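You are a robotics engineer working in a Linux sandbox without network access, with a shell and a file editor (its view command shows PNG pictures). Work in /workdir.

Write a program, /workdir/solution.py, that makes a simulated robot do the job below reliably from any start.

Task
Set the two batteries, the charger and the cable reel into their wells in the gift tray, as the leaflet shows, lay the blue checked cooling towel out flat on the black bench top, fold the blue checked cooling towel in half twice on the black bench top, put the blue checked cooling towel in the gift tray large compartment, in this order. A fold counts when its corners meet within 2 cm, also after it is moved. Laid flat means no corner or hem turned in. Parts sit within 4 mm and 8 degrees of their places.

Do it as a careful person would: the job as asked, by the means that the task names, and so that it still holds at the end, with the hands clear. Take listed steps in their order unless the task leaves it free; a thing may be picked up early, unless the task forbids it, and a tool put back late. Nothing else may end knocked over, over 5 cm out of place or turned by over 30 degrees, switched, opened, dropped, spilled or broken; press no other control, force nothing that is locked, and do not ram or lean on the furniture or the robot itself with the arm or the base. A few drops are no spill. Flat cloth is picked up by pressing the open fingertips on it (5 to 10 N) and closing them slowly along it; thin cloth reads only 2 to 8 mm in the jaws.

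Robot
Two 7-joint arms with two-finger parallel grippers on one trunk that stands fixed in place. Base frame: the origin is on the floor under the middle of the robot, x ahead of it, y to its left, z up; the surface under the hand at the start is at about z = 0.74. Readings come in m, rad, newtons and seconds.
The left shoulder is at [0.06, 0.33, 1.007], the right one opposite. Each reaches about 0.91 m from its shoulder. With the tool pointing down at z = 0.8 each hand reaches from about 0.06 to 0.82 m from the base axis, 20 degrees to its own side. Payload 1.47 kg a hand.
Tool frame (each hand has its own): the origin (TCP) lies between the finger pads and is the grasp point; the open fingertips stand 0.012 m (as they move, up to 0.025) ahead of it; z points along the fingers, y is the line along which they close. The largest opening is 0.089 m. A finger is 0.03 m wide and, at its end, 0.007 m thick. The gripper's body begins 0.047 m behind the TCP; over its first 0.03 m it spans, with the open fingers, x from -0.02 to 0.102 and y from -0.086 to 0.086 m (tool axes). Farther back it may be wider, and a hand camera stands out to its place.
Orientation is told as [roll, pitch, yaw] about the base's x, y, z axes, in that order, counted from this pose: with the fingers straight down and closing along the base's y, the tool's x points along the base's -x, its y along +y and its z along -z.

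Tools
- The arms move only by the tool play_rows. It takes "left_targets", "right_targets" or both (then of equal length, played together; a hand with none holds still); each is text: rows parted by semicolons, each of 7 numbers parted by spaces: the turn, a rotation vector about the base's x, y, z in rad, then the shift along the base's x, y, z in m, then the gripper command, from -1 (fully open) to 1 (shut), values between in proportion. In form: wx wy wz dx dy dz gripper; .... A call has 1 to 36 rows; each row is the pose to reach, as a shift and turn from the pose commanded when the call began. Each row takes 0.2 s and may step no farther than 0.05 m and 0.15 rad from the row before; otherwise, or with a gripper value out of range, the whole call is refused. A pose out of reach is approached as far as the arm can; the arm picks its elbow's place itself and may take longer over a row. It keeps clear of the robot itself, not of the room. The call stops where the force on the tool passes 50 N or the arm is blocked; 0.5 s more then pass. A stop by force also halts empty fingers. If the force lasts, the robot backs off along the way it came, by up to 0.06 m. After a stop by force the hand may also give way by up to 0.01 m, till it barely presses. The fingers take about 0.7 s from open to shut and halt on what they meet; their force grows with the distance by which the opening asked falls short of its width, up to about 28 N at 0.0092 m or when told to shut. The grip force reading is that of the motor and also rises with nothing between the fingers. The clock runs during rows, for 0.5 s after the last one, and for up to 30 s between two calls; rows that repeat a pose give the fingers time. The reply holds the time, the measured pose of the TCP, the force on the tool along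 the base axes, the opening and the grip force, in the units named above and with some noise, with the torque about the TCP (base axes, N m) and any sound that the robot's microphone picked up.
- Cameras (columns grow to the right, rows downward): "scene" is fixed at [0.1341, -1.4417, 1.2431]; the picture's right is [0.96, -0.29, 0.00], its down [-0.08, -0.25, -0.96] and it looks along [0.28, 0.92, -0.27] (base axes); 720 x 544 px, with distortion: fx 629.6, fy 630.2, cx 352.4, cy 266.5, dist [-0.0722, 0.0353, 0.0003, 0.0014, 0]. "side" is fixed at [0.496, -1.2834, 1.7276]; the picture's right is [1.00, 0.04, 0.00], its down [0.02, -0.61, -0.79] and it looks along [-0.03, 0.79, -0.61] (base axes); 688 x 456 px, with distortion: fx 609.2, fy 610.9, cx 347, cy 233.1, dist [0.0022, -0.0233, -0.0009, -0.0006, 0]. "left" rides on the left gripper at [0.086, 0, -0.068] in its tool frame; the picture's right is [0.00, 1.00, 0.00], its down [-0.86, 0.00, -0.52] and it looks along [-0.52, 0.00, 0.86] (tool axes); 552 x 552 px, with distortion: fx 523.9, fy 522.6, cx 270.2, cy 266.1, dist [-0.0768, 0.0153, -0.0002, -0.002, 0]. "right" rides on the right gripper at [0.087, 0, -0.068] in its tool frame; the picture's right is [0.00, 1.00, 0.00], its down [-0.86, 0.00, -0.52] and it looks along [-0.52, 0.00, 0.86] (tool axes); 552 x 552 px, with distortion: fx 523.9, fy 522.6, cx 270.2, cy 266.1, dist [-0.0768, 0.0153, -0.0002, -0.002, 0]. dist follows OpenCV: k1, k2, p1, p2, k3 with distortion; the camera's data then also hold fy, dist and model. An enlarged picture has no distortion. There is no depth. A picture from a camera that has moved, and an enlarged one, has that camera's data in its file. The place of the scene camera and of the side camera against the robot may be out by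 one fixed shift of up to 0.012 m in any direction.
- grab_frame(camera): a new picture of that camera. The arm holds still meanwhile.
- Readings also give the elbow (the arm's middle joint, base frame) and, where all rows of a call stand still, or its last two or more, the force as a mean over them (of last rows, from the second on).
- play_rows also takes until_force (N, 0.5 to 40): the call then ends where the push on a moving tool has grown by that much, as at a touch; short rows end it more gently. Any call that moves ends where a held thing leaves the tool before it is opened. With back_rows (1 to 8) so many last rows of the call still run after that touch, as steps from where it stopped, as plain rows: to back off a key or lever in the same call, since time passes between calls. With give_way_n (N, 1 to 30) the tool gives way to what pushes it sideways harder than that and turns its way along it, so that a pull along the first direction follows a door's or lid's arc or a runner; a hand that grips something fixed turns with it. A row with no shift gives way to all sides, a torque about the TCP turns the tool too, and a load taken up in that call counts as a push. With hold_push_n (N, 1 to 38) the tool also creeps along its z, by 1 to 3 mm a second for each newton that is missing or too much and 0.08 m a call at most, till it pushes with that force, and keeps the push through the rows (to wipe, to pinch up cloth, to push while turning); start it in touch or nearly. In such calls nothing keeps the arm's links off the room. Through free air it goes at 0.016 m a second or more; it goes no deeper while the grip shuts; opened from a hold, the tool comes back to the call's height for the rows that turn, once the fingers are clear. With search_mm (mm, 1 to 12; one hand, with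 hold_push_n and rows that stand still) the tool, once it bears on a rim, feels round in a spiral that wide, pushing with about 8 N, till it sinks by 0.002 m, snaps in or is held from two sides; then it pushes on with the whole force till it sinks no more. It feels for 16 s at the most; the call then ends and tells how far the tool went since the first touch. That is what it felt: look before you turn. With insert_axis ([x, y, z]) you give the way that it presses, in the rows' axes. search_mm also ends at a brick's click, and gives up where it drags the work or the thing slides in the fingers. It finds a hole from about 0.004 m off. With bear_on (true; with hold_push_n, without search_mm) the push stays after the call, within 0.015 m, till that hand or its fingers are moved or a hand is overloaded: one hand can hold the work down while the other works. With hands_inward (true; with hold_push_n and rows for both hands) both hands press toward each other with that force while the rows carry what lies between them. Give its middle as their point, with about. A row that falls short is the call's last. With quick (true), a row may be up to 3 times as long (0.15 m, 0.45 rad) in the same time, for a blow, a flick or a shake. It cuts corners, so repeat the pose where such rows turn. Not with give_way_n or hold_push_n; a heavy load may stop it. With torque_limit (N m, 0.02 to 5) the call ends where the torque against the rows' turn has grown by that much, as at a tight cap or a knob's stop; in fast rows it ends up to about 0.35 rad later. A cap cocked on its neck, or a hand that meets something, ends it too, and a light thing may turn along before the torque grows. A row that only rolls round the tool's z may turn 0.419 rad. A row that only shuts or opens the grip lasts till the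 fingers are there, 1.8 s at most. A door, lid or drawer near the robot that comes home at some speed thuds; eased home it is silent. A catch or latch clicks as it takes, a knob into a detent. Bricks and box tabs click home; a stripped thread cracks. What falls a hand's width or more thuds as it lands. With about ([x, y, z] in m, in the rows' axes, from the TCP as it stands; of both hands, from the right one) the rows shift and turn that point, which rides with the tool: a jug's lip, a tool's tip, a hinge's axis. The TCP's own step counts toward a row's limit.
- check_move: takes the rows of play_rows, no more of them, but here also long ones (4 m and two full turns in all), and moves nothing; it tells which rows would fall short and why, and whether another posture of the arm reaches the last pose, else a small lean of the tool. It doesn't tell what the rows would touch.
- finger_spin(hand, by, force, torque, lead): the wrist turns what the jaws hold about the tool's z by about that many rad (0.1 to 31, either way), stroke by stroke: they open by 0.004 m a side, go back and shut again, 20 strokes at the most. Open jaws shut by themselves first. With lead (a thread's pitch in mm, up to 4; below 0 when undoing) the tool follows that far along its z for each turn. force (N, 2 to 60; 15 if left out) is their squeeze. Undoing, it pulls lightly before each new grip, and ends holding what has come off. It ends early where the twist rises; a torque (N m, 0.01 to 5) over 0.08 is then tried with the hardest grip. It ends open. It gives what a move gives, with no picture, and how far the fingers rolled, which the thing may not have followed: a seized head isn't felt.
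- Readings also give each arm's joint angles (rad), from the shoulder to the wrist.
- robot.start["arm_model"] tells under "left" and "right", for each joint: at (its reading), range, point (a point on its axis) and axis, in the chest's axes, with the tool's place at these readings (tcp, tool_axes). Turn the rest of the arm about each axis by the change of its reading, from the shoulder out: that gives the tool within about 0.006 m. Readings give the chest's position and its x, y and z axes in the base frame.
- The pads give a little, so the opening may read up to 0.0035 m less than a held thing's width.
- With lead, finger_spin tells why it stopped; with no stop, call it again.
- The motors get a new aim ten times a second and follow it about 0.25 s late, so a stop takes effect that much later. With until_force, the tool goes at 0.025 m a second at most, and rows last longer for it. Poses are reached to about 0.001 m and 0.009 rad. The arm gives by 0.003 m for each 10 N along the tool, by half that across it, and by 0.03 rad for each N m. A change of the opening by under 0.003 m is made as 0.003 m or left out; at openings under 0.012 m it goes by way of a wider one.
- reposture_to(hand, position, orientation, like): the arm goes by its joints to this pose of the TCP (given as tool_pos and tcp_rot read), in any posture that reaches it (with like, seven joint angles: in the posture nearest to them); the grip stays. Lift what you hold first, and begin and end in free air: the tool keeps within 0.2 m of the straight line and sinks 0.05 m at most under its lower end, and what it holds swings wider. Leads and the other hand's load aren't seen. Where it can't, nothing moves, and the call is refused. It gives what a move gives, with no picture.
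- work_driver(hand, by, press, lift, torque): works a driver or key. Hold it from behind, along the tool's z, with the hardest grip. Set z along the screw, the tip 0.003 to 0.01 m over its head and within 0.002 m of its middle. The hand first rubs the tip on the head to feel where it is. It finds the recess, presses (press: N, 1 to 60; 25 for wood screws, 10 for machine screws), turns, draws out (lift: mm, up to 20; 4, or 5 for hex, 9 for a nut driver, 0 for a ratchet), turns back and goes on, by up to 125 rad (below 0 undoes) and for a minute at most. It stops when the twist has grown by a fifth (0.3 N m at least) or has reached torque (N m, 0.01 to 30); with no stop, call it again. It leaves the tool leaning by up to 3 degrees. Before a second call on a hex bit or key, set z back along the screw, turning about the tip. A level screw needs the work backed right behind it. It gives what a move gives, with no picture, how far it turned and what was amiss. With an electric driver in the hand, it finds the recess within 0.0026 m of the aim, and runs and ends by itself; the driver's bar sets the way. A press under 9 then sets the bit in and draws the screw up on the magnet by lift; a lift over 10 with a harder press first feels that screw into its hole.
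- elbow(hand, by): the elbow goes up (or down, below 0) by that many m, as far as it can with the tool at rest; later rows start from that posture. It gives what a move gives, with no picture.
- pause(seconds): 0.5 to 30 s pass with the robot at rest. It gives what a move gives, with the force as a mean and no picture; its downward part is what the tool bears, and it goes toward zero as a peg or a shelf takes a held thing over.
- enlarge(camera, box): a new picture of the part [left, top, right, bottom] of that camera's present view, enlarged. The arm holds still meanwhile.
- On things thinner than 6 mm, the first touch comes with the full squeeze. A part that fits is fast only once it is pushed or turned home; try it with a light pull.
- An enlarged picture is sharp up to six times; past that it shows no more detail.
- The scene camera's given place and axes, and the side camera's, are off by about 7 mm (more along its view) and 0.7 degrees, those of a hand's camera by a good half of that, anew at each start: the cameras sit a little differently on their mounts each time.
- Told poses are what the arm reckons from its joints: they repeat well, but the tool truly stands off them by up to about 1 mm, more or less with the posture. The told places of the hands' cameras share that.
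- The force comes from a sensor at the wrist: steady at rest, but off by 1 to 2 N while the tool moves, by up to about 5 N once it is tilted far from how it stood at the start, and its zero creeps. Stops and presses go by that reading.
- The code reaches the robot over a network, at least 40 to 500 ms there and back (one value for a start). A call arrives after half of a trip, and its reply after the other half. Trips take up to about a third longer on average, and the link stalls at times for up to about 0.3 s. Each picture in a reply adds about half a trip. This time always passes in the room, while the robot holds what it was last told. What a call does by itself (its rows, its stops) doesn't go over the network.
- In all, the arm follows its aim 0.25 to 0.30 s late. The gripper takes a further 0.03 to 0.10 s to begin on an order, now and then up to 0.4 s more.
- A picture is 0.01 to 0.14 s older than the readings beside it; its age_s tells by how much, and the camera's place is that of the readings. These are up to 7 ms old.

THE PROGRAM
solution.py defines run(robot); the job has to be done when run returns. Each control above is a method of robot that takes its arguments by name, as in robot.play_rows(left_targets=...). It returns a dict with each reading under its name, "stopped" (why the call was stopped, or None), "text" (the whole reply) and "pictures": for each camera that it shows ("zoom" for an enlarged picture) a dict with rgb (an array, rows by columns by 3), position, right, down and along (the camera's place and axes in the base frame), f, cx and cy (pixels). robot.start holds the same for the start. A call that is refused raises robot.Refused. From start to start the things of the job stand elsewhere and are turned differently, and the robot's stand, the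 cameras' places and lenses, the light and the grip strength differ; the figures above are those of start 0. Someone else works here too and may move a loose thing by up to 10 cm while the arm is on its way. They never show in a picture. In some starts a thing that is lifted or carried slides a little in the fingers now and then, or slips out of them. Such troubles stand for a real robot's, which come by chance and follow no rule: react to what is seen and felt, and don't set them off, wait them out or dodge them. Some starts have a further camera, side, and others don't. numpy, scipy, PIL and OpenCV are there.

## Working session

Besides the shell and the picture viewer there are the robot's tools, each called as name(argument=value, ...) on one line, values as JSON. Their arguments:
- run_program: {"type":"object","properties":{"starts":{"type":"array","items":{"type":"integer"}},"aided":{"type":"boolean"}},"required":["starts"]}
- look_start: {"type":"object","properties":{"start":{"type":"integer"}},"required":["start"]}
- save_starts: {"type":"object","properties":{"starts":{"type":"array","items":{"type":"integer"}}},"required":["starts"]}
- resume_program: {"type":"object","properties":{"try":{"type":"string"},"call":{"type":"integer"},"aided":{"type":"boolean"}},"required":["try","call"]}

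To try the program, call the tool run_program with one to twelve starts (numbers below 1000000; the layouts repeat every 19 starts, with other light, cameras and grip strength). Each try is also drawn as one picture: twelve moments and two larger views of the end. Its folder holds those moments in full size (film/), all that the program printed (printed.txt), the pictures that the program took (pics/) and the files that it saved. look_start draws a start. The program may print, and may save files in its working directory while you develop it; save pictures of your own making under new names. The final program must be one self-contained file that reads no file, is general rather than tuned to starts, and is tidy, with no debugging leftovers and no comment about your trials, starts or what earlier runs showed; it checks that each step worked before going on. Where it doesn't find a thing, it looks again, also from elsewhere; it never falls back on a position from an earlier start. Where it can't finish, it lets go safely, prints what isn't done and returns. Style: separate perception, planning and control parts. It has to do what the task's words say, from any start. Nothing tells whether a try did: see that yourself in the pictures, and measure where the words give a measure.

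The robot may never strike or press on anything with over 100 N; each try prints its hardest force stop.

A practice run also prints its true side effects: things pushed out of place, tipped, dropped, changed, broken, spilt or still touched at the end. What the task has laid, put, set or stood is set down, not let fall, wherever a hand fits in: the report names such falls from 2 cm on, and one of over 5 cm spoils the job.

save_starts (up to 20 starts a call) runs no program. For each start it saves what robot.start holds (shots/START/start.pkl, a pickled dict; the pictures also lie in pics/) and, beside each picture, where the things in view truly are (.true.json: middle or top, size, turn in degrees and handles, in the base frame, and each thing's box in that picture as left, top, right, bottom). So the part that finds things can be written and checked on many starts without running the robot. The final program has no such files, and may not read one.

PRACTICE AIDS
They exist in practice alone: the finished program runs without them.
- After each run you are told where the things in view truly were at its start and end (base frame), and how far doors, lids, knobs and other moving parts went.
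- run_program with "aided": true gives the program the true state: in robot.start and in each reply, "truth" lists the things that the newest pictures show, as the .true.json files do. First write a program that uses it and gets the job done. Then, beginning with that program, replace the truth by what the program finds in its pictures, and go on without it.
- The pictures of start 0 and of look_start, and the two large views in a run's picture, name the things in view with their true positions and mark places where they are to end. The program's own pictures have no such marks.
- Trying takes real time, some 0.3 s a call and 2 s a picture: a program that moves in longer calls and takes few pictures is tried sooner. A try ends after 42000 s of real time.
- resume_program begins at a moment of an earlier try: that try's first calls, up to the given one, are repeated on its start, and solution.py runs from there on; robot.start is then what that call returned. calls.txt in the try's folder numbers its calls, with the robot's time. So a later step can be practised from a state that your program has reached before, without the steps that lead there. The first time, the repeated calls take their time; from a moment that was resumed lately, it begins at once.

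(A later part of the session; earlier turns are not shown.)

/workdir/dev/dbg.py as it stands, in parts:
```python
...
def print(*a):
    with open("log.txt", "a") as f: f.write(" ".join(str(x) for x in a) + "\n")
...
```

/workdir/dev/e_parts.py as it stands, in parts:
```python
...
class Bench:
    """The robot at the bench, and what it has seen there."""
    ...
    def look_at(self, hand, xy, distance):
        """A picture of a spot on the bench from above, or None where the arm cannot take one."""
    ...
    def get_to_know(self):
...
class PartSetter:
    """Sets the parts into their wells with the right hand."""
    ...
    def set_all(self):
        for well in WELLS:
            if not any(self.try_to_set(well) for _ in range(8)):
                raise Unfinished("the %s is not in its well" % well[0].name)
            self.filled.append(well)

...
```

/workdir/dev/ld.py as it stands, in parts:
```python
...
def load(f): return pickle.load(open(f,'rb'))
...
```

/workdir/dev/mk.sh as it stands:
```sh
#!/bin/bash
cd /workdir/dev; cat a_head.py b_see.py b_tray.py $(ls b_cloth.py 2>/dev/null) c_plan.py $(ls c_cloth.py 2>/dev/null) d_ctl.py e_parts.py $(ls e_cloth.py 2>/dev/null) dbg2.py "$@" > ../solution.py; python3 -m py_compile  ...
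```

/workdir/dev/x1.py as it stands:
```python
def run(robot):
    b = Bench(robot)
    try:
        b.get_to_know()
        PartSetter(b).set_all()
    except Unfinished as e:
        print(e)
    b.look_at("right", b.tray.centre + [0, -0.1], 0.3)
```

```bash
cd /workdir/dev; cat e_parts.py dbg2.py x1.py x2.py env.py
```

```text
# ---------------------------------------------------------------- the job: getting to know the bench

class Unfinished(Exception):
    """A step that could not be done."""


class Bench:
    """The robot at the bench, and what it has seen there."""

    def __init__(self, robot):
        self.arms, self.eyes = Arms(robot), Eyes(robot)
        self.tray = None
        self.parts = []

    def park(self, hand):
        self.arms.travel({hand: parking_pose(hand)}, clear=0.9)
        self.arms.straighten(hand)

    def look_at(self, hand, xy, distance):
        """A picture of a spot on the bench from above, or None where the arm cannot take one."""
        target = at_height(xy, BENCH_Z)
        pose = (viewpoint(hand, target, distance, SIDE[hand] * math.pi, self.tray)
                or viewpoint(hand, target, distance, middle_yaw(hand, target), self.tray))
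        if pose is None:
            return None
        if self.arms.pose[hand].opening == 0:
            pose.opening = 0.0
        self.arms.travel({hand: pose}, clear=0.86)
        return self.eyes.look(hand)

    def locate_tray(self):
        """Searches for the tray, then measures it from straight above."""
        spots = [] if self.tray is None else [self.tray.centre]
        for xy in spots + [(0.5, -0.3), (0.65, -0.3), (0.5, -0.55), (0.5, -0.05), (0.35, -0.3)]:
            view = self.look_at("right", xy, 0.55)
            tray = view and find_tray(view)
            view = tray and self.look_at("right", tray.centre + [0.0, -0.02], 0.45)
            tray = view and find_tray(view)
            if tray:
                self.tray = tray
                return
        raise Unfinished("the gift tray was not found")

    def note_parts(self, view, kinds=(BATTERY, CHARGER, REEL)):
        seen = [part for kind in kinds for part in find_parts(view, kind, self.tray)]
        self.parts = seen + [old for old in self.parts if all(old.gap_to(new) > 0.025 for new in seen)]
        return seen

    def search_parts(self, enough):
        """Looks over the bench, nearer and nearer, until `enough` holds for the parts seen."""
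        near = [(-0.12, -0.08), (-0.12, 0.17), (-0.08, 0.4), (-0.1, -0.25), (0.0, 0.0), (0.12, 0.45), (-0.15, 0.62)]
        for distance, shift in ((0.5, (0.0, 0.0)), (0.36, (-0.04, 0.1)), (0.42, (0.05, -0.06))):
            for spot in near:
                if enough(self.parts):
                    return True
                view = self.look_at("right", self.tray.points(at_height(np.add(spot, shift), 0.0)), distance)
                if view:
                    self.note_parts(view)
        return enough(self.parts)

    def calibrate(self, hand):
        """Finds how a hand's camera sits on its mount, from several views of one resting part."""
        for _ in range(3):
            plans = [(calibration_poses(hand, part.p, self.tray), part) for part in self.parts if part.kind is not CHARGER]
            poses, part = max(plans, key=lambda plan: len(plan[0]) + 0.5 * (plan[1].kind is REEL), default=([], None))
            sightings = []
            for pose in poses:
                self.arms.travel({hand: pose}, clear=0.86)
                view = self.eyes.look(hand)
                seen = [new for new in self.note_parts(view, [part.kind]) if new.gap_to(part) < 0.03]
                sightings += [(view.picture, new) for new in seen[:1]]
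            if len(sightings) < max(2, len(poses) - 2):
                self.parts = [other for other in self.parts if other is not part]
                continue
            mount, misfits = fit_mount(sightings)
            if np.median(misfits) < 1.0 and misfits.max() < 3.0:
                self.eyes.mount[hand] = mount
                return

    def get_to_know(self):
        self.park("left")
        self.locate_tray()
        self.search_parts(lambda parts: len(parts) >= len(WELLS))
        self.calibrate("right")
        self.park("right")
        self.calibrate("left")
        self.park("left")
        self.locate_tray()


# ---------------------------------------------------------------- the job: parts into their wells

class PartSetter:
    """Sets the parts into their wells with the right hand."""
    hand = "right"

    def __init__(self, bench):
        self.bench, self.arms, self.eyes = bench, bench.arms, bench.eyes
        self.filled = []

    def set_all(self):
        for well in WELLS:
            if not any(self.try_to_set(well) for _ in range(8)):
                raise Unfinished("the %s is not in its well" % well[0].name)
            self.filled.append(well)

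    def try_to_set(self, well):
        part = self.hover_over(well[0])
        held = part and self.pick_up(part)
        return bool(held) and self.insert(held, well, part) and self.is_seated(well)

    def loose(self, parts, kind):
        seats = [self.bench.tray.seat(well) for well in self.filled]
        return [part for part in parts if part.kind is kind and all(part.gap_to(seat) > 0.015 for seat in seats)]

    def hover_over(self, kind):
        """Brings the open hand just above a loose part and returns the part once it is seen at rest there."""
        bench, part = self.bench, None
        for _ in range(10):
            if part is None:
                if not bench.search_parts(lambda parts: self.loose(parts, kind)):
                    raise Unfinished("the %s was not found" % kind.name)
                part, lift = self.loose(bench.parts, kind)[0], 0.07
            grasp = grasp_pose(self.hand, part, bench.tray, bench.parts)
            self.arms.travel({self.hand: grasp.shifted(lift * UP).but(opening=FULL_OPENING)}, clear=grasp.p[2] + lift)
            view = self.eyes.look(self.hand)
            bench.parts = [other for other in bench.parts if other is not part]
            seen = min(self.loose(bench.note_parts(view, [kind]), kind), key=part.gap_to, default=None)
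            if seen and lift < 0.05 and seen.gap_to(part) < 0.002:
                return pointed_right_way(view, seen)
            lift = 0.04 if seen and seen.gap_to(part) < 0.02 else 0.07
            part = seen
        return None

    def pick_up(self, part):
        """Grips and lifts a part. Returns it as it hangs in the hand, or None."""
        arms, hand, kind = self.arms, self.hand, part.kind
        grasp = grasp_pose(hand, part, self.bench.tray, self.bench.parts)
        grasp.yaw = wrap(grasp.yaw, arms.pose[hand].yaw, math.pi)
        arms.move({hand: grasp.shifted(0.026 * UP)})
        if arms.move({hand: grasp}, step=0.004, until_force=5):
            arms.move({hand: arms.pose[hand].shifted(0.0015 * UP)})
        if arms.pose[hand].p[2] < grasp.p[2] + 0.005:
            arms.move({hand: arms.pose[hand].but(opening=max(kind.width - 0.02, 0.0))}, jaw=0.012, settle=1)
            before = arms.pose[hand]
            if self.holds(kind):
                arms.move({hand: before.shifted(CARRY_LIFT * UP)}, step=0.025)
            if self.holds(kind):
                self.bench.parts = [other for other in self.bench.parts if other.gap_to(part) > 0.02]
                return carried(replace(part, yaw=before.yaw) if kind is REEL else part, before, arms.pose[hand])
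        self.let_go(kind, 0.06)
        return None

    def holds(self, kind):
        return -0.006 < self.arms.opening(self.hand) - kind.width < 0.004

    def let_go(self, kind, rise):
        arms, hand = self.arms, self.hand
        arms.move({hand: arms.pose[hand].but(opening=max(arms.opening(hand), kind.width) + 0.005)}, jaw=0.1, settle=1)
        arms.move({hand: arms.pose[hand].shifted(rise * UP)}, step=0.02)

    def lower(self, goal):
        """Lowers the held part until something is touched. Returns how far above the goal that was."""
        arms, hand = self.arms, self.hand
        arms.move({hand: goal.at_z(min(goal.p[2] + 0.018, arms.pose[hand].p[2]))}, step=0.02)
        arms.move({hand: goal}, step=0.003, until_force=3.5)
        return arms.pose[hand].p[2] - goal.p[2]

    def insert(self, held, well, origin):
        """Carries the held part to its well and lets it in. A part that will not go in is put back."""
        arms, hand, bench, kind = self.arms, self.hand, self.bench, held.kind
        at, tray_moved = arms.pose[hand], False
        for aside in (0.0, 0.0025, -0.0025):
            arms.travel({hand: pose_to_set(hand, at, held, bench.tray.seat(well)).at_z(at.p[2])}, clear=at.p[2])
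            tray = refine_tray(self.eyes.look(hand), bench.tray, 0.005)
            check_held(carried(held, at, arms.pose[hand]), tray, bench.tray, arms.opening(hand))
            tray_moved = tray.quality < 0.13
            if tray_moved or not self.holds(kind):
                break
            bench.tray = replace(bench.tray, centre=bench.tray.centre + (tray.seat(well).p - bench.tray.seat(well).p)[:2])
            goal = pose_to_set(hand, at, held, tray.seat(well).nudged(aside, 0, 0, 0, 0))
            short = self.lower(goal.at_z(WELL_RIM + 0.001 + fingertip_lead(kind.width)))
            note("lowered", short * 1000, arms.force(hand))
            if short < 0.002 and self.holds(kind):
                self.let_go(kind, 0.025)
                return True
            arms.move({hand: arms.pose[hand].at_z(at.p[2])}, step=0.02)
        if self.holds(kind):
            goal = pose_to_set(hand, at, held, origin)
            arms.travel({hand: goal.at_z(at.p[2])}, clear=at.p[2])
            self.lower(goal)
            bench.parts.append(origin)
        self.let_go(kind, 0.06)
        if tray_moved:
            bench.locate_tray()
        return False

    def is_seated(self, well):
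        """Feels the top of the part under the hand: one that rests on the brackets stands too high."""
        arms, hand = self.arms, self.hand
        top = TRAY_FLOOR + well[0].height + fingertip_lead(0.0)
        arms.move({hand: arms.pose[hand].but(opening=0.0)})
        error = self.lower(arms.pose[hand].at_z(top - 0.004)) - 0.004
        arms.move({hand: arms.pose[hand].at_z(0.83)})
        note("seated", error * 1000)
        return abs(error) < 0.002


# ---- debug layer (not in the final file)
import time, pickle
T0 = time.time()
np.set_printoptions(precision=3, suppress=True, linewidth=200)
def _fmt(x):
    if isinstance(x, (float, np.floating)): return "%.3f" % x
    if isinstance(x, (tuple, list)): return "(" + " ".join(_fmt(v) for v in x) + ")"
    return str(x)
def note(*a):
    with open("log.txt", "a") as f: f.write(" ".join(_fmt(x) for x in a) + "\n")
class _D: n = 0; calls = 0; truth = None; arms = None
_take0 = Arms._take
def _take(s, r): _D.arms = s; _take0(s, r)
Arms._take = _take
_move0 = Arms.move
def _move(s, paths, **k):
    r = _move0(s, paths, **k)
    for h, p in paths.items():
        g = p if isinstance(p, Pose) else list(p)[-1]
        if not r and 'hold_push_n' not in k and (np.linalg.norm(g.p - s.pose[h].p) > 0.009 or g.turn_to(s.pose[h]) > 0.05):
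            note('SHORT', h, g.p, g.yaw, g.lean, s.pose[h].p, s.pose[h].yaw, s.pose[h].lean, s.reading[h + '_joint angles'])
    if r and 'changed by as much' not in r: note('STOP', r, s.reading['clock'], *[s.pose[h].p for h in paths])
    return r
Arms.move = _move
def _look(s, hand):
    r = s.robot.grab_frame(camera=hand)
    pic = dict(r['pictures'][hand]); pic['truth'] = _D.truth = r.get('truth'); pic['mount'] = s.mount[hand]
    pic['pose'] = {h: vars(p) for h, p in _D.arms.pose.items()}
    pickle.dump(pic, open('snap_%03d_%s.pkl' % (_D.n, hand), 'wb')); _D.n += 1
    return View(pic, s.mount[hand])
Eyes.look = _look
def trace(cls, *names):
    for name in names:
        def wrapped(*a, _f=getattr(cls, name), _n=name, **k):
            r = _f(*a, **k)
            d = (r.p, r.yaw, r.misfit * 1000) if isinstance(r, Part) else r if isinstance(r, (bool, float, type(None), np.bool_)) else type(r).__name__
            note('<', _n, 'snap', _D.n, 't %.0f real %.0f' % (_D.arms.reading['clock'], time.time() - T0), d)
            return r
        setattr(cls, name, wrapped)
_fm = fit_mount
def fit_mount(s):
    m, e = _fm(s); note('mount', s[0][1].kind.name, (m * 1000).round(1), e.round(1)); return m, e
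trace(Bench, 'get_to_know')
trace(PartSetter, 'try_to_set')
def check_held(e, tray, old, o):
    ts = [t for t in _D.truth or [] if e.kind.name in t['name']]
    t = min(ts, key=lambda t: np.linalg.norm(t['centre'] - e.p), default=None)
    note('held', e.kind.name[:3], _D.n - 1, t and ((t['centre'] - e.p) * 1000).round(1), t and t['tilt'], 'o', o, 'tray', ((tray.centre - old.centre) * 1000).round(1), tray.quality)
def run(robot):
    b = Bench(robot)
    b.get_to_know()
    PartSetter(b).set_all()
    b.look_at("right", b.tray.centre + [0, -0.1], 0.3)
def run(robot):
    b = Bench(robot); a = b.arms
    b.park("left"); b.locate_tray()
    b.search_parts(lambda parts: len(parts) >= 4); b.calibrate("right"); b.locate_tray()
    t = b.tray; note('tray', t.centre, t.yaw)
    for x in (-0.073, 0.044):
        for yaw in (-math.pi / 2, -1.5 * math.pi):
            a.travel({"right": viewpoint("right", t.points([x, -0.0995, 0.756]), 0.2, yaw)}, clear=0.86); b.eyes.look("right")
    for w, dy in ((WELLS[0], 0), (WELLS[1], 0), (WELLS[1], 0.001), (WELLS[1], -0.001), (WELLS[2], 0), (WELLS[3], 0)):
        s = t.seat(w); o = w[0].width
        p = Pose(s.p + [0, dy, 0], -math.pi / 2, opening=o)
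        a.travel({"right": p.at_z(0.81)}); b.eyes.look("right")
        a.move({"right": p.at_z(0.79)}); a.move({"right": p.at_z(0.762)}, step=0.003, until_force=3.5)
        note(w[0].name, dy, a.opening("right"), "tip z %.4f" % (a.pose["right"].p[2] - fingertip_lead(o)), a.reading["right_wrist_torque"])
        a.move({"right": p.at_z(0.81)})
    for o in (0.018, 0.046):
        p = Pose(t.points([0, 0.05, 0.8]), -math.pi / 2, opening=o)
        a.travel({"right": p}); a.move({"right": p.at_z(0.78)}); a.move({"right": p.at_z(0.76)}, step=0.003, until_force=3.5)
        note("floor", o, "tip z %.4f" % (a.pose["right"].p[2] - fingertip_lead(o)))
        a.move({"right": p.at_z(0.81)})
import sys; sys.path.insert(0,'/workdir/dev')
from ld import *
import os,time
for _f in ('a_head','b_see','b_tray','b_cloth','c_plan'):
    if os.path.exists('/workdir/dev/%s.py'%_f): exec(compile(open('/workdir/dev/%s.py'%_f).read(),_f,'exec'))
np.set_printoptions(precision=4,suppress=True,linewidth=160)
def draw(sh, tw=None, half=None):
    im=np.clip(sh.rgb[...,::-1]*(0.5+0.5*sh.known[...,None]),0,255).astype(np.uint8).copy()
    px=lambda p: tuple(int(round(v)) for v in (np.asarray(p)[:2]-sh.origin)/sh.cell)
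    for p,s in zip(sh.outline,sh.sure): cv2.circle(im,px(p),0,(0,255,0) if s else (0,0,255),1)
    if tw:
        for c in tw['own_corners']: cv2.circle(im,px(c),3,(255,0,255),-1)
    for c in sh.corners:
        for d in c.sides: cv2.line(im,px(c.p),px(c.p+d*.03),(0,160,255),2)
    if len(sh.outline):
        m=(sh.outline.max(0)+sh.outline.min(0))/2; h=int((half or np.ptp(sh.outline,axis=0).max()/2+.03)/sh.cell); cx,cy=px(m)
        im=cv2.copyMakeBorder(im,h,h,h,h,0)[cy:cy+2*h,cx:cx+2*h]
    else: m=sh.origin+340*sh.cell; h=340
    im=cv2.resize(im.transpose(1,0,2)[::-1,::-1],(400,400),interpolation=cv2.INTER_AREA).copy()
    for c in sh.corners:
        q=200-(c.p-m)[::-1]/sh.cell/h*200; cv2.putText(im,'%.2f b%.0f'%(c.score,c.blunt*1000),(int(np.clip(q[0]-30,0,320)),int(np.clip(q[1]-8,30,390))),0,.45,(0,255,255),1)
    return im
```

```bash
cd /workdir/dev; cat dbg.py ld.py t8.py mont.py
```

```text
import time, pickle
T0 = time.time()
def print(*a):
    with open("log.txt", "a") as f: f.write(" ".join(str(x) for x in a) + "\n")
CAM_AT = np.array([0.0865, 0, -0.068]); CAM_TILT = 0.544
def view_pose(target, dist, yaw, tilt=CAM_TILT, opening=FULL_OPENING):
    pose = Pose(np.zeros(3), yaw, heading(yaw) * tilt, opening)
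    R = pose.axes; along = R @ np.array([-0.5177, 0, 0.8556])
    return pose.but(p=np.array(target) - dist * along - R @ CAM_AT)
class X(Arms):
    n = 0
    def __init__(s, robot):
        Arms.__init__(s, robot)
        for h, sg in (('left', 1), ('right', -1)):
            j7 = robot.start[h + '_joint angles'][6]
            s.pose[h].yaw = wrap(s.pose[h].yaw, sg * (math.pi - 0.3 + j7))
            if s.opening(h) < 0.012 and robot.start[h + '_grip_force'] > 10: s.pose[h].opening = 0.
    def move(s, paths, **k):
        paths = {h: [within_reach(h, q) for q in ([p] if isinstance(p, Pose) else p)] for h, p in paths.items()} if 'hold_push_n' not in k else paths
        r = Arms.move(s, paths, **k)
        for h, p in paths.items():
            g = p if isinstance(p, Pose) else p[-1]
            if not r and 'hold_push_n' not in k and (np.linalg.norm(g.p - s.pose[h].p) > 0.009 or g.turn_to(s.pose[h]) > 0.04): print('SHORT', h, g.p.round(3), round(g.yaw,2), g.lean.round(2), s.pose[h].p.round(3), round(s.pose[h].yaw,2), s.pose[h].lean.round(2), s.reading[h+'_joint angles'])
        if r and 'changed by as much' not in r: print('STOP', r)
        return r
    def snap(s, cam, tag=''):
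        r = s.robot.grab_frame(camera=cam)
        pic = dict(r['pictures'][cam]); pic['truth'] = r.get('truth'); pic['pose'] = {h: vars(p) for h, p in s.pose.items()}
        pickle.dump(pic, open('snap_%03d_%s%s.pkl' % (s.n, cam, tag), 'wb')); s.n += 1
        t = [t for t in r.get('truth', []) if 'towel' in t['name']]
        if t:
            s.tw = t[0]; s.cs = np.array(t[0]['own_corners'])
            print('  snap', s.n - 1, cam, tag, *[str(v).replace(' ','') if k in ('own_corners', 'lies_open', 'top_z') else (k, v) for k, v in t[0].items() if k not in ('name', 'centre', 'corners')])
        return pic
    def rd(s, tag=''):
        r = s.reading
        print(tag, 't', r['clock'], 'real %.0f' % (time.time() - T0), *[str((h[0], r[h + '_tool_pos'], round(s.pose[h].yaw, 2), r[h + '_force'], r[h + '_opening'])).replace(' ','') for h in HANDS])
    def pinch(s, spots, opening=0.035, force=7, n=6):
        s.move({h: Pose(at_height(p, 0.80), y, opening=opening) for h, (p, y) in spots.items()})
        s.move({h: s.pose[h].at_z(0.769) for h in spots})
        s.move({h: s.pose[h] for h in spots}, settle=1, hold_push_n=force)
        s.rd('touch')
        s.move({h: s.pose[h].but(opening=0.) for h in spots}, jaw=opening / n, settle=1, hold_push_n=force)
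        s.rd('pinched')
TIP = 0.025
def tip_pose(p, yaw, lean=(0, 0), opening=0.):
    q = Pose(p, yaw, lean, opening)
    return q.shifted(-TIP * q.axes[:, 2])
YL, YR = 1.5 * math.pi, -1.5 * math.pi
YAW = {'left': YL, 'right': YR}
def seq(ps): return {h: [p[h] for p in ps] for h in ps[0]}
def look(a, x, y, dist=0.5):
    a.move({'left': view_pose([x, y, 0.74], dist, math.pi * 1.5, 0.4), 'right': Pose([0.4, -0.38, 1.0], -4.7)})
    a.snap('left')
def zoom(a, h, box=(176, 270, 376, 470), tag=''):
    r = a.robot.enlarge(camera=h, box=list(box))
    pic = dict(r['pictures']['zoom']); pic['truth'] = r.get('truth')
    pickle.dump(pic, open('snap_%03d_z%s%s.pkl' % (a.n, h[0], tag), 'wb')); a.n += 1
    t = [t for t in r.get('truth') or [] if 'towel' in t['name']]
    if t: a.cs = np.array(t[0]['own_corners'])
def home(a):
    for h, s in (('left', 1), ('right', -1)):
        a.swing(h, Pose([0.45, 0.33 * s, 0.95], 4.0 * s)); print(h, a.reading[h + '_joint angles'], a.reading['clock'])
def jaw_yaw(h, inward, near): return wrap(angle_of(inward) + math.pi / 2, near, math.pi)
def grab(a, spots, depth=0.032, w=0.05, force=7, z0=0.769):
    ps = {h: Pose(at_height(c[:2] + i * (depth - w / 2), z0), jaw_yaw(h, i, near), opening=w) for h, (c, i, near) in spots.items()}
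    a.move({h: [p.at_z(0.85), p] for h, p in ps.items()})
    a.move({h: a.pose[h] for h in ps}, settle=1, hold_push_n=force); a.rd('touch')
    for _ in range(3):
        if not a.move({h: a.pose[h].but(opening=0.) for h in ps}, jaw=0.007, hold_push_n=force): break
        for h in ps: a.pose[h].opening = a.opening(h)
    a.rd('pinched')
    return ps
def arc(a, start, goal, turn, lean, rise, zend=0.012):
    def at(t, z, l):
        return {h: tip_pose(at_height(start[h].p[:2] + (goal[h] - start[h].p[:2]) * t, 0.74 + z), start[h].yaw + turn[h] * min(1, t / 0.9), lean[h] * l) for h in start}
    return seq([at(0.06, 0.3 * rise, 0), at(0.25, 0.8 * rise, 0.3), at(0.5, rise, 0.6), at(0.75, 0.8 * rise, 0.9), at(0.92, 0.35 * rise, 1), at(1.0, zend, 1)])
def release(a, hs, w=0.04):
    a.move({h: a.pose[h].but(opening=w) for h in hs}, jaw=0.015)
    a.move({h: a.pose[h].shifted([0, 0, 0.1]) for h in hs})
def stack(a, h, c, inward, near, depth, w, force, t0=0., t1=0., n=8, tag=''):
    y = jaw_yaw(h, inward, near); s = c[:2] + inward * (depth - w / 2)
    def at(z, t, o): return tip_pose(at_height(s, z), y, -inward * t, o)
    a.move({h: [at(0.82, t0, w), at(0.749, t0, w)]})
    a.move({h: a.pose[h]}, settle=2, hold_push_n=force); a.rd('touch' + tag)
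    z = (a.pose[h].p + TIP * a.pose[h].axes[:, 2])[2]
    zoom(a, h, (126, 200, 426, 500))
    for _ in range(3):
        if not a.move({h: at(z, t1, 0.)}, jaw=w / n, hold_push_n=force): break
        a.pose[h].opening = a.opening(h)
    a.rd('pinched'); zoom(a, h)

def scoop(a, h, c, inward, near, depth, w, thick, force=10, n=8):
    y = jaw_yaw(h, inward, near); s = c[:2] + inward * (depth - w / 2)
    def at(z, o): return tip_pose(at_height(s, z), y, -inward * thick / (max(o, 0.018) + 0.007), o)
    a.move({h: [at(0.82, w), at(0.746 + thick, w)]})
    a.move({h: a.pose[h]}, settle=2, hold_push_n=force); a.rd('touch'); print(a.reading[h + '_wrist_torque'])
    z = (a.pose[h].p + TIP * a.pose[h].axes[:, 2])[2]
    zoom(a, h, (126, 200, 426, 500))
    for _ in range(3):
        o0 = a.opening(h)
        if not a.move({h: [at(z + 0.002 * (1 - o / w), o) for o in np.linspace(w, 0, n + 1) if o < o0 - 0.002 or o == 0]}, hold_push_n=force): break
        a.pose[h].opening = a.opening(h)
    a.rd('pinched'); zoom(a, h)
    return {h: Pose(at_height(s, z), y)}
def px(pic, P):
    d = np.asarray(P) - pic['position']; z = d @ pic['along']
    return pic['cx'] + pic['f'] * (d @ pic['right']) / z, pic['cy'] + pic['f'] * (d @ pic['down']) / z
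def peek(a, h, c, yaw, tag='', tilt=-0.35, dist=0.2, half=80):
    q = view_pose(c, dist, yaw, tilt)
    a.move({h: [a.pose[h].at_z(max(a.pose[h].p[2], 0.82)), q]})
    zoom(a, h, (270 - half, 266 - half, 270 + half, 266 + half), tag)
import pickle, glob, numpy as np, cv2, sys
sys.path.insert(0,'/workdir/dev')
from mont import mont
def load(f): return pickle.load(open(f,'rb'))
def proj(pic, P):
    d = np.asarray(P,float) - pic['position']
    z = d @ pic['along']; x = d @ pic['right'] / z; y = d @ pic['down'] / z
    k1, k2, p1, p2, k3 = pic.get('dist', np.zeros(5))
    r2 = x * x + y * y; k = 1 + k1 * r2 + k2 * r2 ** 2 + k3 * r2 ** 3
    xd = x * k + 2 * p1 * x * y + p2 * (r2 + 2 * x * x); yd = y * k + p1 * (r2 + 2 * y * y) + 2 * p2 * x * y
    return np.stack([pic['cx'] + pic['f'] * xd, pic['cy'] + pic.get('fy', pic['f']) * yd],-1)
def tw(pic):
    t=[t for t in pic.get('truth') or [] if 'towel' in t['name']]
    return t[0] if t else None
def ortho(pic, c, half=0.25, res=0.001, z=0.741):
    n=int(2*half/res); g=(np.arange(n)-n/2+0.5)*res
    X,Y=np.meshgrid(c[0]-g,c[1]-g,indexing='ij')
    uv=proj(pic,np.stack([X,Y,np.full_like(X,z)],-1)).astype(np.float32)
    return cv2.remap(pic['rgb'][...,::-1],uv[...,0],uv[...,1],cv2.INTER_CUBIC)
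def marked(pic):
    im=np.ascontiguousarray(pic['rgb'][...,::-1]).copy(); t=tw(pic)
    if t:
        for i,q in enumerate(proj(pic,t['own_corners'])):
            q=tuple(int(np.clip(v,-1e4,1e4)) for v in q); cv2.circle(im,q,4,(0,0,255),1); cv2.putText(im,str(i),(q[0]+4,q[1]-4),0,0.5,(0,0,255),1)
    return im
if __name__=='__main__':
    fs=[f for a in sys.argv[3:] for f in sorted(glob.glob(a))]
    mont('/workdir/v/a.jpg',[marked(load(f)) for f in fs],int(sys.argv[1]),int(sys.argv[2]),labels=[f.split('/')[-2][4:]+' '+f.split('/')[-1][5:-4] for f in fs])
from env import *
fs=[f for a in sys.argv[3:] for f in sorted(glob.glob('/workdir/runs/'+a))]
ims=[];lab=[]
for f in fs:
    p=load(f); v=View(p,p.get('mount',np.zeros(6))); t0=time.time()
    sh=Sheet(v,lambda g:(g[...,0]>.2)&(g[...,1]>-.4)); sh.corners
    ims.append(draw(sh,tw(p))); lab.append(f.split('/')[-2][:3]+'s'+f.split('/')[-2][9:]+' '+f.split('/')[-1][5:8]+' A%.2f'%(sh.area/TOWEL_LONG/TOWEL_SHORT))
print(len(fs),time.time()-t0)
mont('/workdir/v/a.jpg',ims,int(sys.argv[1]),int(sys.argv[2]),labels=lab)
import sys,cv2,numpy as np,os
def mont(out, files, cols=3, size=None, rot=False, labels=None):
    ims=[]
    for i,f in enumerate(files):
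        im=cv2.imread(f) if isinstance(f,str) else f
        if im.ndim==2: im=cv2.cvtColor(im,cv2.COLOR_GRAY2BGR)
        if rot: im=cv2.rotate(im,cv2.ROTATE_180)
        if size: im=cv2.resize(im,(size,int(size*im.shape[0]/im.shape[1])),interpolation=cv2.INTER_AREA if size<im.shape[1] else cv2.INTER_CUBIC)
        im=np.ascontiguousarray(im).copy()
        lab = labels[i] if labels else (os.path.basename(f)[:-4] if isinstance(f,str) else str(i))
        cv2.putText(im,str(lab),(4,16),0,0.5,(0,255,255),1)
        ims.append(im)
    H=max(i.shape[0] for i in ims);W=max(i.shape[1] for i in ims)
    ims=[cv2.copyMakeBorder(i,0,H-i.shape[0],0,W-i.shape[1],0) for i in ims]
    while len(ims)%cols: ims.append(np.zeros_like(ims[0]))
    cv2.imwrite(out,np.vstack([np.hstack(ims[i:i+cols]) for i in range(0,len(ims),cols)]))
if __name__=='__main__':
    mont(sys.argv[1],sys.argv[4:],int(sys.argv[2]),int(sys.argv[3]) or None)
```

```bash
cd /workdir/dev; cat > x1.py <<'EOF'
def run(robot):
    b = Bench(robot)
    try:
        b.get_to_know()
        PartSetter(b).set_all()
    except Unfinished as e:
        print(e)
    b.look_at("right", b.tray.centre + [0, -0.1], 0.3)
EOF
./mk.sh x1.py; python3 t8.py 5 320 '020_start*/snap_000*' ; ls ../runs/020_start0
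```

```text
10 0.12110185623168945
calls.txt
film
film.png
log.txt
pics
printed.txt
snap_000_rightS.pkl
snap_001_leftS.pkl
snap_002_rightS.pkl
snap_003_rightC.pkl
snap_004_rightC.pkl
snap_005_rightC.pkl
snap_006_rightC.pkl
snap_007_rightC.pkl
snap_008_rightC.pkl
snap_009_leftC.pkl
snap_010_leftC.pkl
snap_011_leftC.pkl
snap_012_leftC.pkl
snap_013_leftC.pkl
snap_014_leftC.pkl
snap_015_rightT.pkl
snap_016_rightH.pkl
snap_017_rightH.pkl
snap_018_rightH.pkl
snap_019_rightH.pkl
solution.py
```

run_program(starts=[1,4,7,11], aided=true)

```text
start 1: the program ran to its end; ended at 214 s after 125 calls; force stops 0; side effects: none; picture: runs/024_start1/film.png
truly, at the start (base frame, m): gift battery middle [0.539, -0.101, 0.749], turned 150.0 degrees; gift battery middle [0.404, -0.262, 0.749], turned -50.0 degrees; charger middle [0.418, -0.407, 0.751], turned -82.0 degrees; cable reel middle [0.51, 0.066, 0.749], turned -112.0 degrees; blue checked cooling towel middle [0.574, 0.339, 0.76], its own corners [[0.513, 0.396, 0.742], [0.474, 0.321, 0.741], [0.713, 0.323, 0.746], [0.672, 0.421, 0.741]], 24% lying open; black bench top top [0.72, -0.02, 0.74], turned 90.0 degrees; gift tray large compartment top [0.61, -0.291, 0.744], turned -90.0 degrees; gift tray middle [0.61, -0.34, 0.755], turned -90.0 degrees
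truly, at the end (base frame, m): gift battery middle [0.516, -0.439, 0.754], turned 0.0 degrees; gift battery middle [0.557, -0.44, 0.753], turned 0.0 degrees; charger middle [0.619, -0.44, 0.755], turned -90.0 degrees; cable reel middle [0.69, -0.439, 0.753], turned -111.0 degrees; blue checked cooling towel middle [0.574, 0.339, 0.76], its own corners [[0.513, 0.396, 0.742], [0.474, 0.321, 0.741], [0.713, 0.323, 0.746], [0.672, 0.421, 0.741]], 24% lying open; black bench top top [0.72, -0.02, 0.74], turned 90.0 degrees; gift tray large compartment top [0.61, -0.291, 0.744], turned -90.0 degrees; gift tray middle [0.61, -0.34, 0.755], turned -90.0 degrees; leaflet middle [0.871, -0.263, 0.873], turned -88.0 degrees

start 4: the program ran to its end; ended at 209 s after 127 calls; force stops 0; side effects: none; picture: runs/024_start4/film.png
truly, at the start (base frame, m): gift battery middle [0.376, 0.132, 0.749], turned 64.0 degrees; gift battery middle [0.321, -0.077, 0.749], turned 61.0 degrees; charger middle [0.429, -0.449, 0.751], turned 168.0 degrees; cable reel middle [0.43, -0.004, 0.749], turned -61.0 degrees; blue checked cooling towel middle [0.573, 0.427, 0.756], its own corners [[0.507, 0.471, 0.741], [0.468, 0.399, 0.741], [0.692, 0.441, 0.741], [0.69, 0.535, 0.741]], 31% lying open; black bench top top [0.62, 0.08, 0.74], turned 90.0 degrees; gift tray large compartment top [0.51, -0.191, 0.744], turned -90.0 degrees; gift tray middle [0.51, -0.24, 0.755], turned -90.0 degrees; leaflet middle [0.795, -0.241, 0.873], turned -78.0 degrees
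truly, at the end (base frame, m): gift battery middle [0.458, -0.34, 0.754], turned 0.0 degrees; gift battery middle [0.416, -0.341, 0.754], turned 0.0 degrees; charger middle [0.518, -0.341, 0.755], turned -90.0 degrees; cable reel middle [0.589, -0.34, 0.753], turned -58.0 degrees; blue checked cooling towel middle [0.573, 0.427, 0.756], its own corners [[0.507, 0.471, 0.741], [0.468, 0.399, 0.741], [0.692, 0.441, 0.741], [0.69, 0.535, 0.741]], 31% lying open; black bench top top [0.62, 0.08, 0.74], turned 90.0 degrees; gift tray large compartment top [0.51, -0.191, 0.744], turned -90.0 degrees; gift tray middle [0.51, -0.24, 0.755], turned -90.0 degrees; leaflet middle [0.795, -0.241, 0.873], turned -78.0 degrees

start 7: the program ran to its end; ended at 225 s after 132 calls; force stops 0; side effects: none; picture: runs/024_start7/film.png
truly, at the start (base frame, m): gift battery middle [0.409, 0.118, 0.749], turned -82.0 degrees; gift battery middle [0.265, -0.27, 0.749], turned -175.0 degrees; charger middle [0.384, -0.498, 0.751], turned 147.0 degrees; cable reel middle [0.284, -0.079, 0.749], turned -93.0 degrees; blue checked cooling towel middle [0.419, 0.325, 0.758], its own corners [[0.397, 0.416, 0.741], [0.326, 0.383, 0.741], [0.5, 0.247, 0.741], [0.558, 0.369, 0.741]], 27% lying open; black bench top top [0.57, 0.03, 0.74], turned 90.0 degrees; gift tray large compartment top [0.46, -0.241, 0.744], turned -90.0 degrees; gift tray middle [0.46, -0.29, 0.755], turned -90.0 degrees; leaflet middle [0.78, -0.241, 0.873], turned -100.0 degrees
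truly, at the end (base frame, m): gift battery middle [0.367, -0.391, 0.754], turned 0.0 degrees; gift battery middle [0.409, -0.39, 0.754], turned 0.0 degrees; charger middle [0.469, -0.389, 0.755], turned -90.0 degrees; cable reel middle [0.54, -0.39, 0.753], turned -124.0 degrees; blue checked cooling towel middle [0.419, 0.325, 0.758], its own corners [[0.397, 0.416, 0.741], [0.326, 0.383, 0.741], [0.5, 0.247, 0.741], [0.558, 0.369, 0.741]], 27% lying open; black bench top top [0.57, 0.03, 0.74], turned 90.0 degrees; gift tray large compartment top [0.46, -0.241, 0.744], turned -90.0 degrees; gift tray middle [0.46, -0.29, 0.755], turned -90.0 degrees; leaflet middle [0.78, -0.241, 0.873], turned -100.0 degrees

start 11: the program ran to its end; ended at 200 s after 123 calls; force stops 0; side effects: none; picture: runs/024_start11/film.png
truly, at the start (base frame, m): gift battery middle [0.49, -0.01, 0.749], turned -141.0 degrees; gift battery middle [0.355, -0.306, 0.749], turned -179.0 degrees; charger middle [0.358, -0.419, 0.751], turned -47.0 degrees; cable reel middle [0.409, 0.049, 0.749], turned -171.0 degrees; blue checked cooling towel middle [0.617, 0.351, 0.758], its own corners [[0.564, 0.42, 0.741], [0.512, 0.369, 0.741], [0.723, 0.357, 0.741], [0.75, 0.43, 0.741]], 32% lying open; black bench top top [0.67, 0.03, 0.74], turned 90.0 degrees; gift tray large compartment top [0.56, -0.241, 0.744], turned -90.0 degrees; gift tray middle [0.56, -0.29, 0.755], turned -90.0 degrees
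truly, at the end (base frame, m): gift battery middle [0.467, -0.39, 0.753], turned 0.0 degrees; gift battery middle [0.509, -0.39, 0.754], turned 0.0 degrees; charger middle [0.569, -0.389, 0.755], turned -90.0 degrees; cable reel middle [0.641, -0.389, 0.753], turned -177.0 degrees; blue checked cooling towel middle [0.617, 0.351, 0.758], its own corners [[0.564, 0.42, 0.741], [0.512, 0.369, 0.741], [0.723, 0.357, 0.741], [0.75, 0.43, 0.741]], 32% lying open; black bench top top [0.67, 0.03, 0.74], turned 90.0 degrees; gift tray large compartment top [0.56, -0.241, 0.744], turned -90.0 degrees; gift tray middle [0.56, -0.29, 0.755], turned -90.0 degrees; leaflet middle [0.842, -0.231, 0.873], turned -98.0 degrees
```

```bash
cd /workdir/dev; python3 t8.py 4 400 '020_start*/snap_001_leftS.pkl'; tail -3 ../runs/024_start1/log.txt; cat ../runs/024_start1/log.txt | grep -v held | head -30
```

```text
10 0.12766551971435547
lowered 0.146 [0.1 0.2 0.3]
seated 0.261
< try_to_set snap 33 t 209 real 179 True
mount cable reel [-1.7 -6.6  8.3 -3.5  2.6 -2.3] [0.5 0.5 0.4 0.2 0.5 0.4 0.5]
mount cable reel [-3.5 -4.3  2.6 -0.8  6.4 -2.7] [0.7 0.3 0.8 1.2 0.4 0.7 0.7]
< get_to_know snap 21 t 93 real 72 None
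lowered -0.198 [-0.8  0.2  0.9]
seated 1.261
< try_to_set snap 24 t 122 real 99 True
lowered -0.398 [-0.1 -0.2 -0.4]
seated 0.761
< try_to_set snap 27 t 149 real 125 True
lowered -0.073 [-0.1  0.2 -0.5]
seated 0.461
< try_to_set snap 30 t 177 real 151 True
lowered 0.146 [0.1 0.2 0.3]
seated 0.261
< try_to_set snap 33 t 209 real 179 True
```

View /workdir/v/a.jpg

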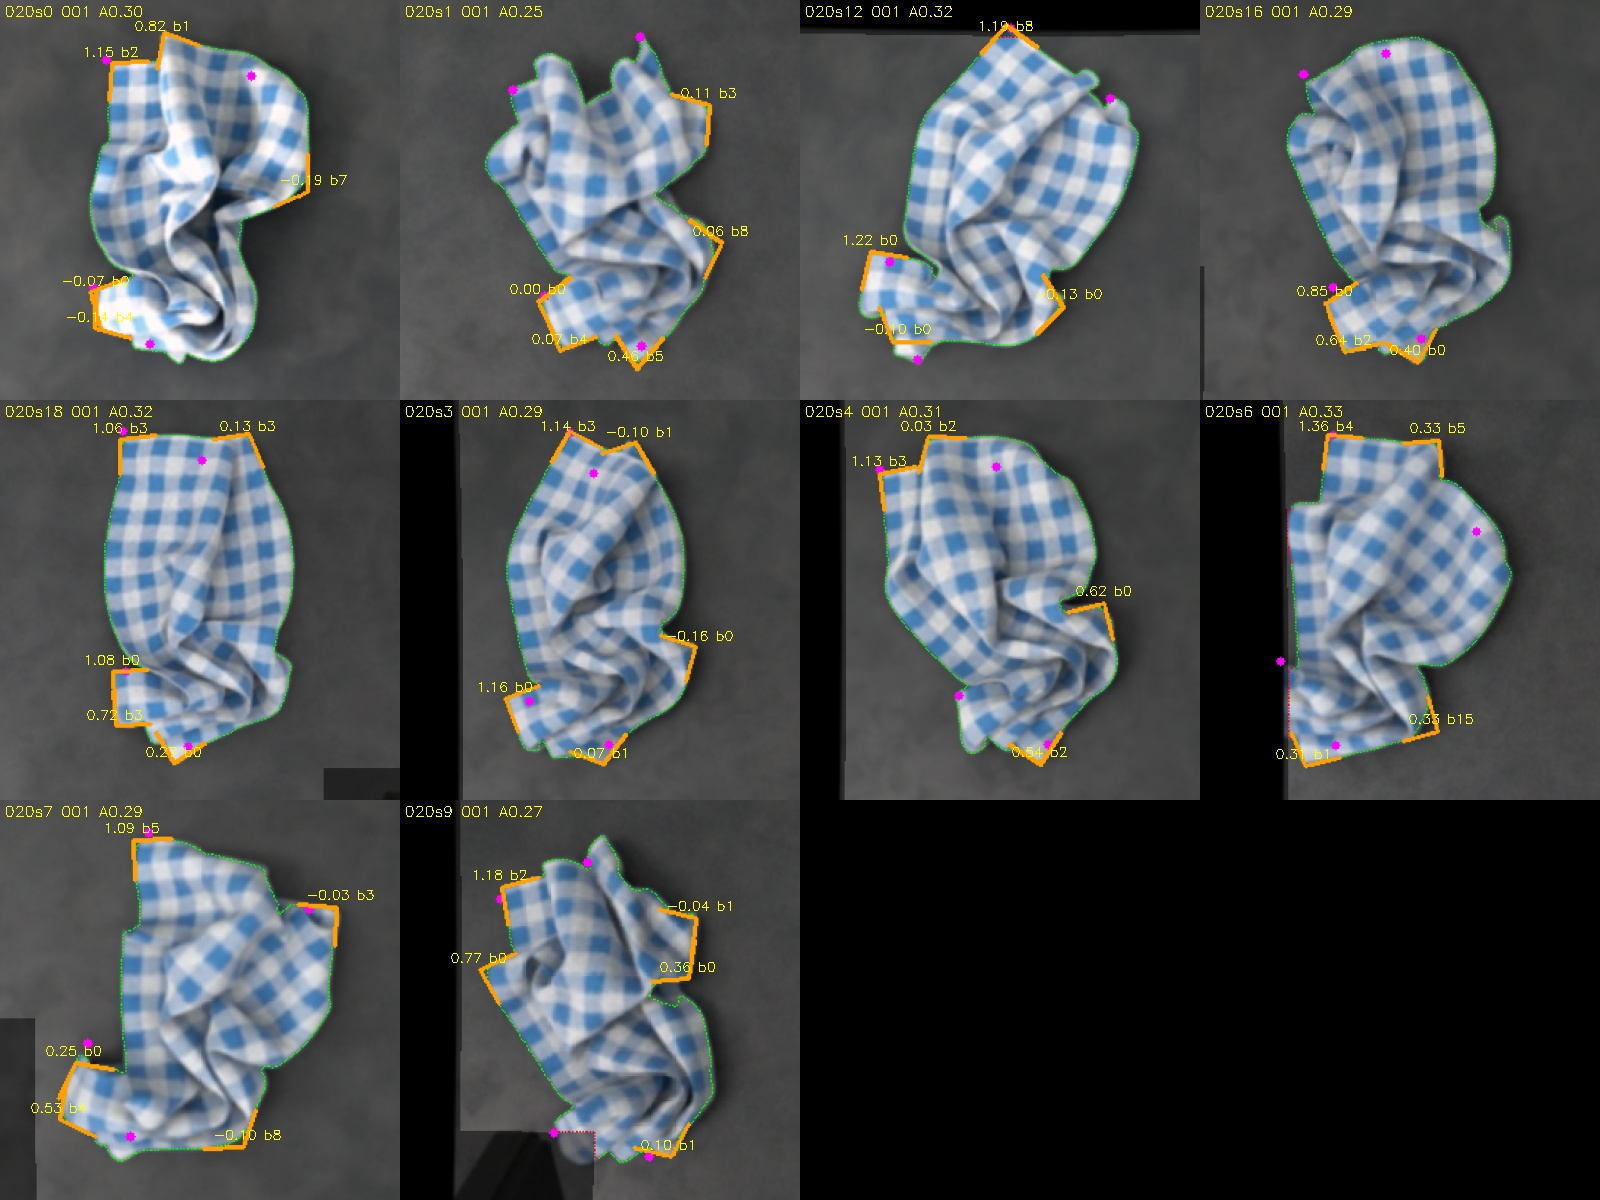

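```bash
cd /workdir; python3 - <<'EOF'
import json,glob,math
for s in range(19):
    T={}
    for f in glob.glob('shots/%d/pics/*.true.json'%s):
        d=json.load(open(f)); 
        for t in (d if isinstance(d,list) else d.get('things',d)): T[t['name']]=t
    b=T['black bench top']; c=b.get('top') or b.get('centre'); L=T.get('leaflet'); tw=T['blue checked cooling towel']
    if s==0: print(L); print(tw)
    l=L['centre']; a=math.radians(L['yaw']) if 'yaw' in L else 0
    e=[l[0]-.21*math.cos(a),l[1]-.21*math.sin(a)]
    print(s,c[:2],'leaflet rel',[round(l[0]-c[0],2),round(l[1]-c[1],2)],L.get('yaw'),'left end',[round(e[0]-c[0],2),round(e[1]-c[1],2)],'towel',[round(tw['centre'][0]-c[0],2),round(tw['centre'][1]-c[1],2)],tw.get('size'))
EOF
```

```text
{'name': 'leaflet', 'centre': [0.734, -0.309, 0.873], 'size': [0.42, 0.193, 0.265], 'yaw': -87.0, 'tilt': 0, 'foot_top_z': [0.74, 1.005], 'box': [-26, 340, 5, 429]}
{'name': 'blue checked cooling towel', 'centre': [0.558, 0.331, 0.759], 'corners': [[0.464, 0.298, 0.747], [0.678, 0.257, 0.755], [0.694, 0.401, 0.741], [0.484, 0.41, 0.747]], 'top_z': 0.809, 'own_corners': [[0.511, 0.412, 0.741], [0.466, 0.367, 0.741], [0.682, 0.285, 0.746], [0.694, 0.401, 0.741]], 'lies_open': 0.3, 'box': [384, 136, 563, 408]}
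0 [0.57, 0.03] leaflet rel [0.16, -0.34] -87.0 left end [0.15, -0.13] towel [-0.01, 0.3] NoneTraceback (most recent call last):
  File "<stdin>", line 9, in <module>
TypeError: 'NoneType' object is not subscriptable
```

View /workdir/runs/024_start7/film.png

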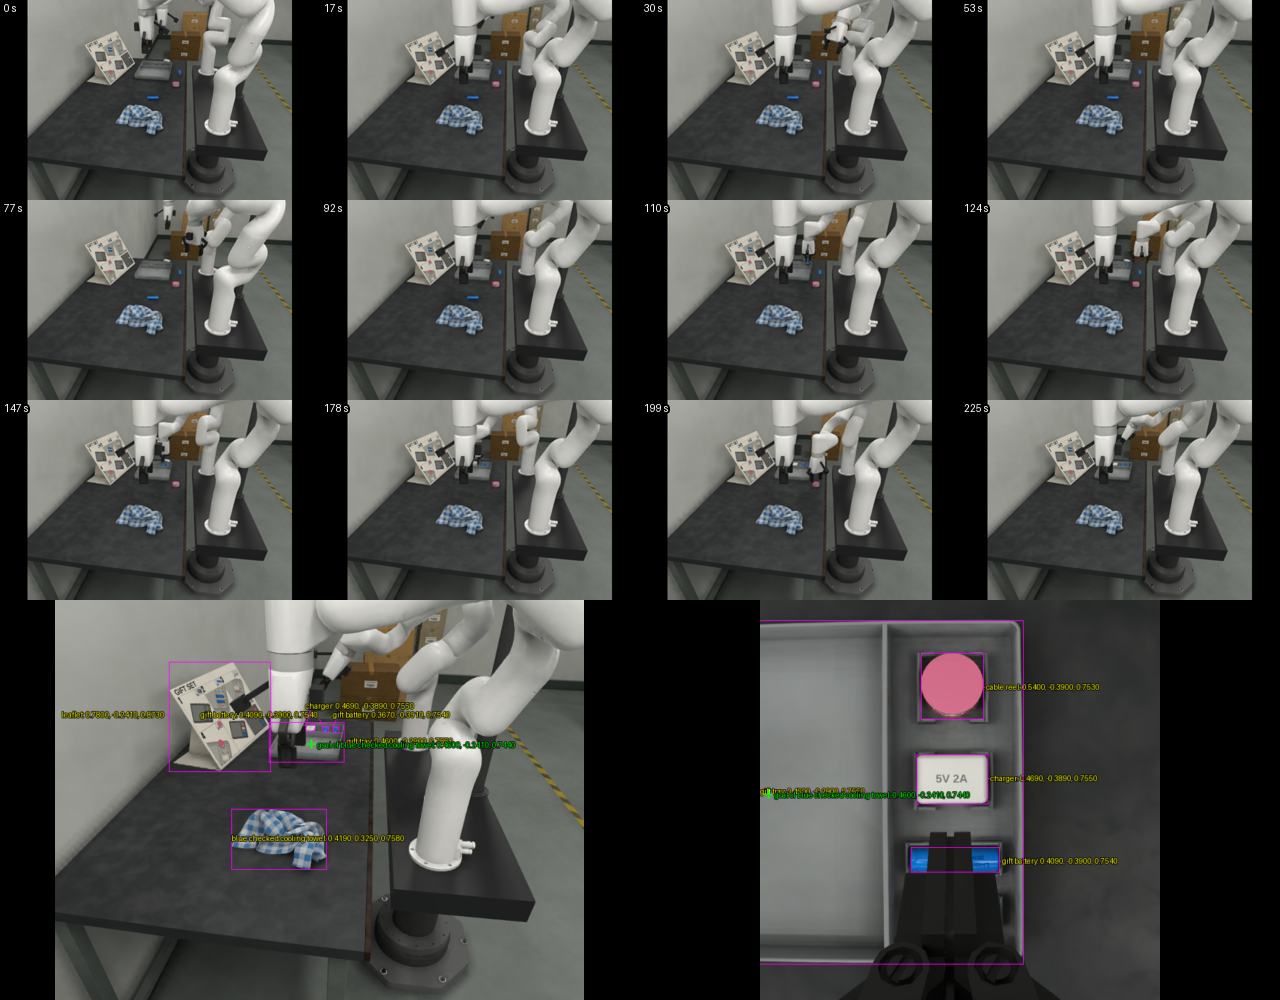

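```bash
cd /workdir; python3 - <<'EOF'
import json,glob,math
for s in range(19):
    T={}
    for f in glob.glob('shots/%d/pics/*.true.json'%s):
        d=json.load(open(f)); 
        for t in (d if isinstance(d,list) else d.get('things',d)): T[t['name']]=t
    b=T['black bench top']; c=b.get('top') or b.get('centre'); L=T.get('leaflet'); tw=T['blue checked cooling towel']
    r=lambda v:[round(x,2) for x in v]
    txt=''
    if L:
        l=L['centre']; a=math.radians(L['yaw']); ux,uy=-math.cos(a),-math.sin(a)
        e=[l[0]+.21*ux-.097*uy,l[1]+.21*uy+.097*ux]
        txt=('leaflet',r([l[0]-c[0],l[1]-c[1]]),L.get('yaw'),'near-left foot',r([e[0]-c[0],e[1]-c[1]]))
    print(s,c[:2],'towel',r([tw['centre'][0]-c[0],tw['centre'][1]-c[1]]),*txt)
EOF
```

```text
0 [0.57, 0.03] towel [-0.01, 0.3] leaflet [0.16, -0.34] -87.0 near-left foot [0.06, -0.13]
1 [0.72, -0.02] towel [-0.15, 0.36]
2 [0.72, -0.02] towel [-0.07, 0.4]
3 [0.62, 0.13] towel [-0.03, 0.32] leaflet [0.23, -0.26] -93.0 near-left foot [0.14, -0.04]
4 [0.62, 0.08] towel [-0.05, 0.35] leaflet [0.18, -0.32] -78.0 near-left foot [0.04, -0.14]
5 [0.62, 0.13] towel [-0.05, 0.34]
6 [0.62, 0.13] towel [-0.06, 0.35] leaflet [0.15, -0.27] -93.0 near-left foot [0.06, -0.06]
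7 [0.57, 0.03] towel [-0.15, 0.3] leaflet [0.21, -0.27] -100.0 near-left foot [0.15, -0.05]
8 [0.67, -0.02] towel [-0.04, 0.41]
9 [0.57, 0.13] towel [-0.08, 0.3] leaflet [0.18, -0.17] -86.0 near-left foot [0.06, 0.03]
10 [0.62, 0.08] towel [-0.03, 0.3]
11 [0.67, 0.03] towel [-0.05, 0.32]
12 [0.67, 0.03] towel [-0.04, 0.26] leaflet [0.16, -0.22] -83.0 near-left foot [0.04, -0.03]
13 [0.62, 0.08] towel [-0.13, 0.35] leaflet [0.16, -0.28] -87.0 near-left foot [0.05, -0.07]
14 [0.67, 0.08] towel [-0.11, 0.29]
15 [0.62, 0.08] towel [-0.02, 0.36]
16 [0.57, -0.02] towel [-0.1, 0.32] leaflet [0.18, -0.3] -80.0 near-left foot [0.05, -0.12]
17 [0.57, 0.08] towel [-0.06, 0.32] leaflet [0.17, -0.26] -95.0 near-left foot [0.1, -0.05]
18 [0.67, -0.17] towel [-0.13, 0.36]
```

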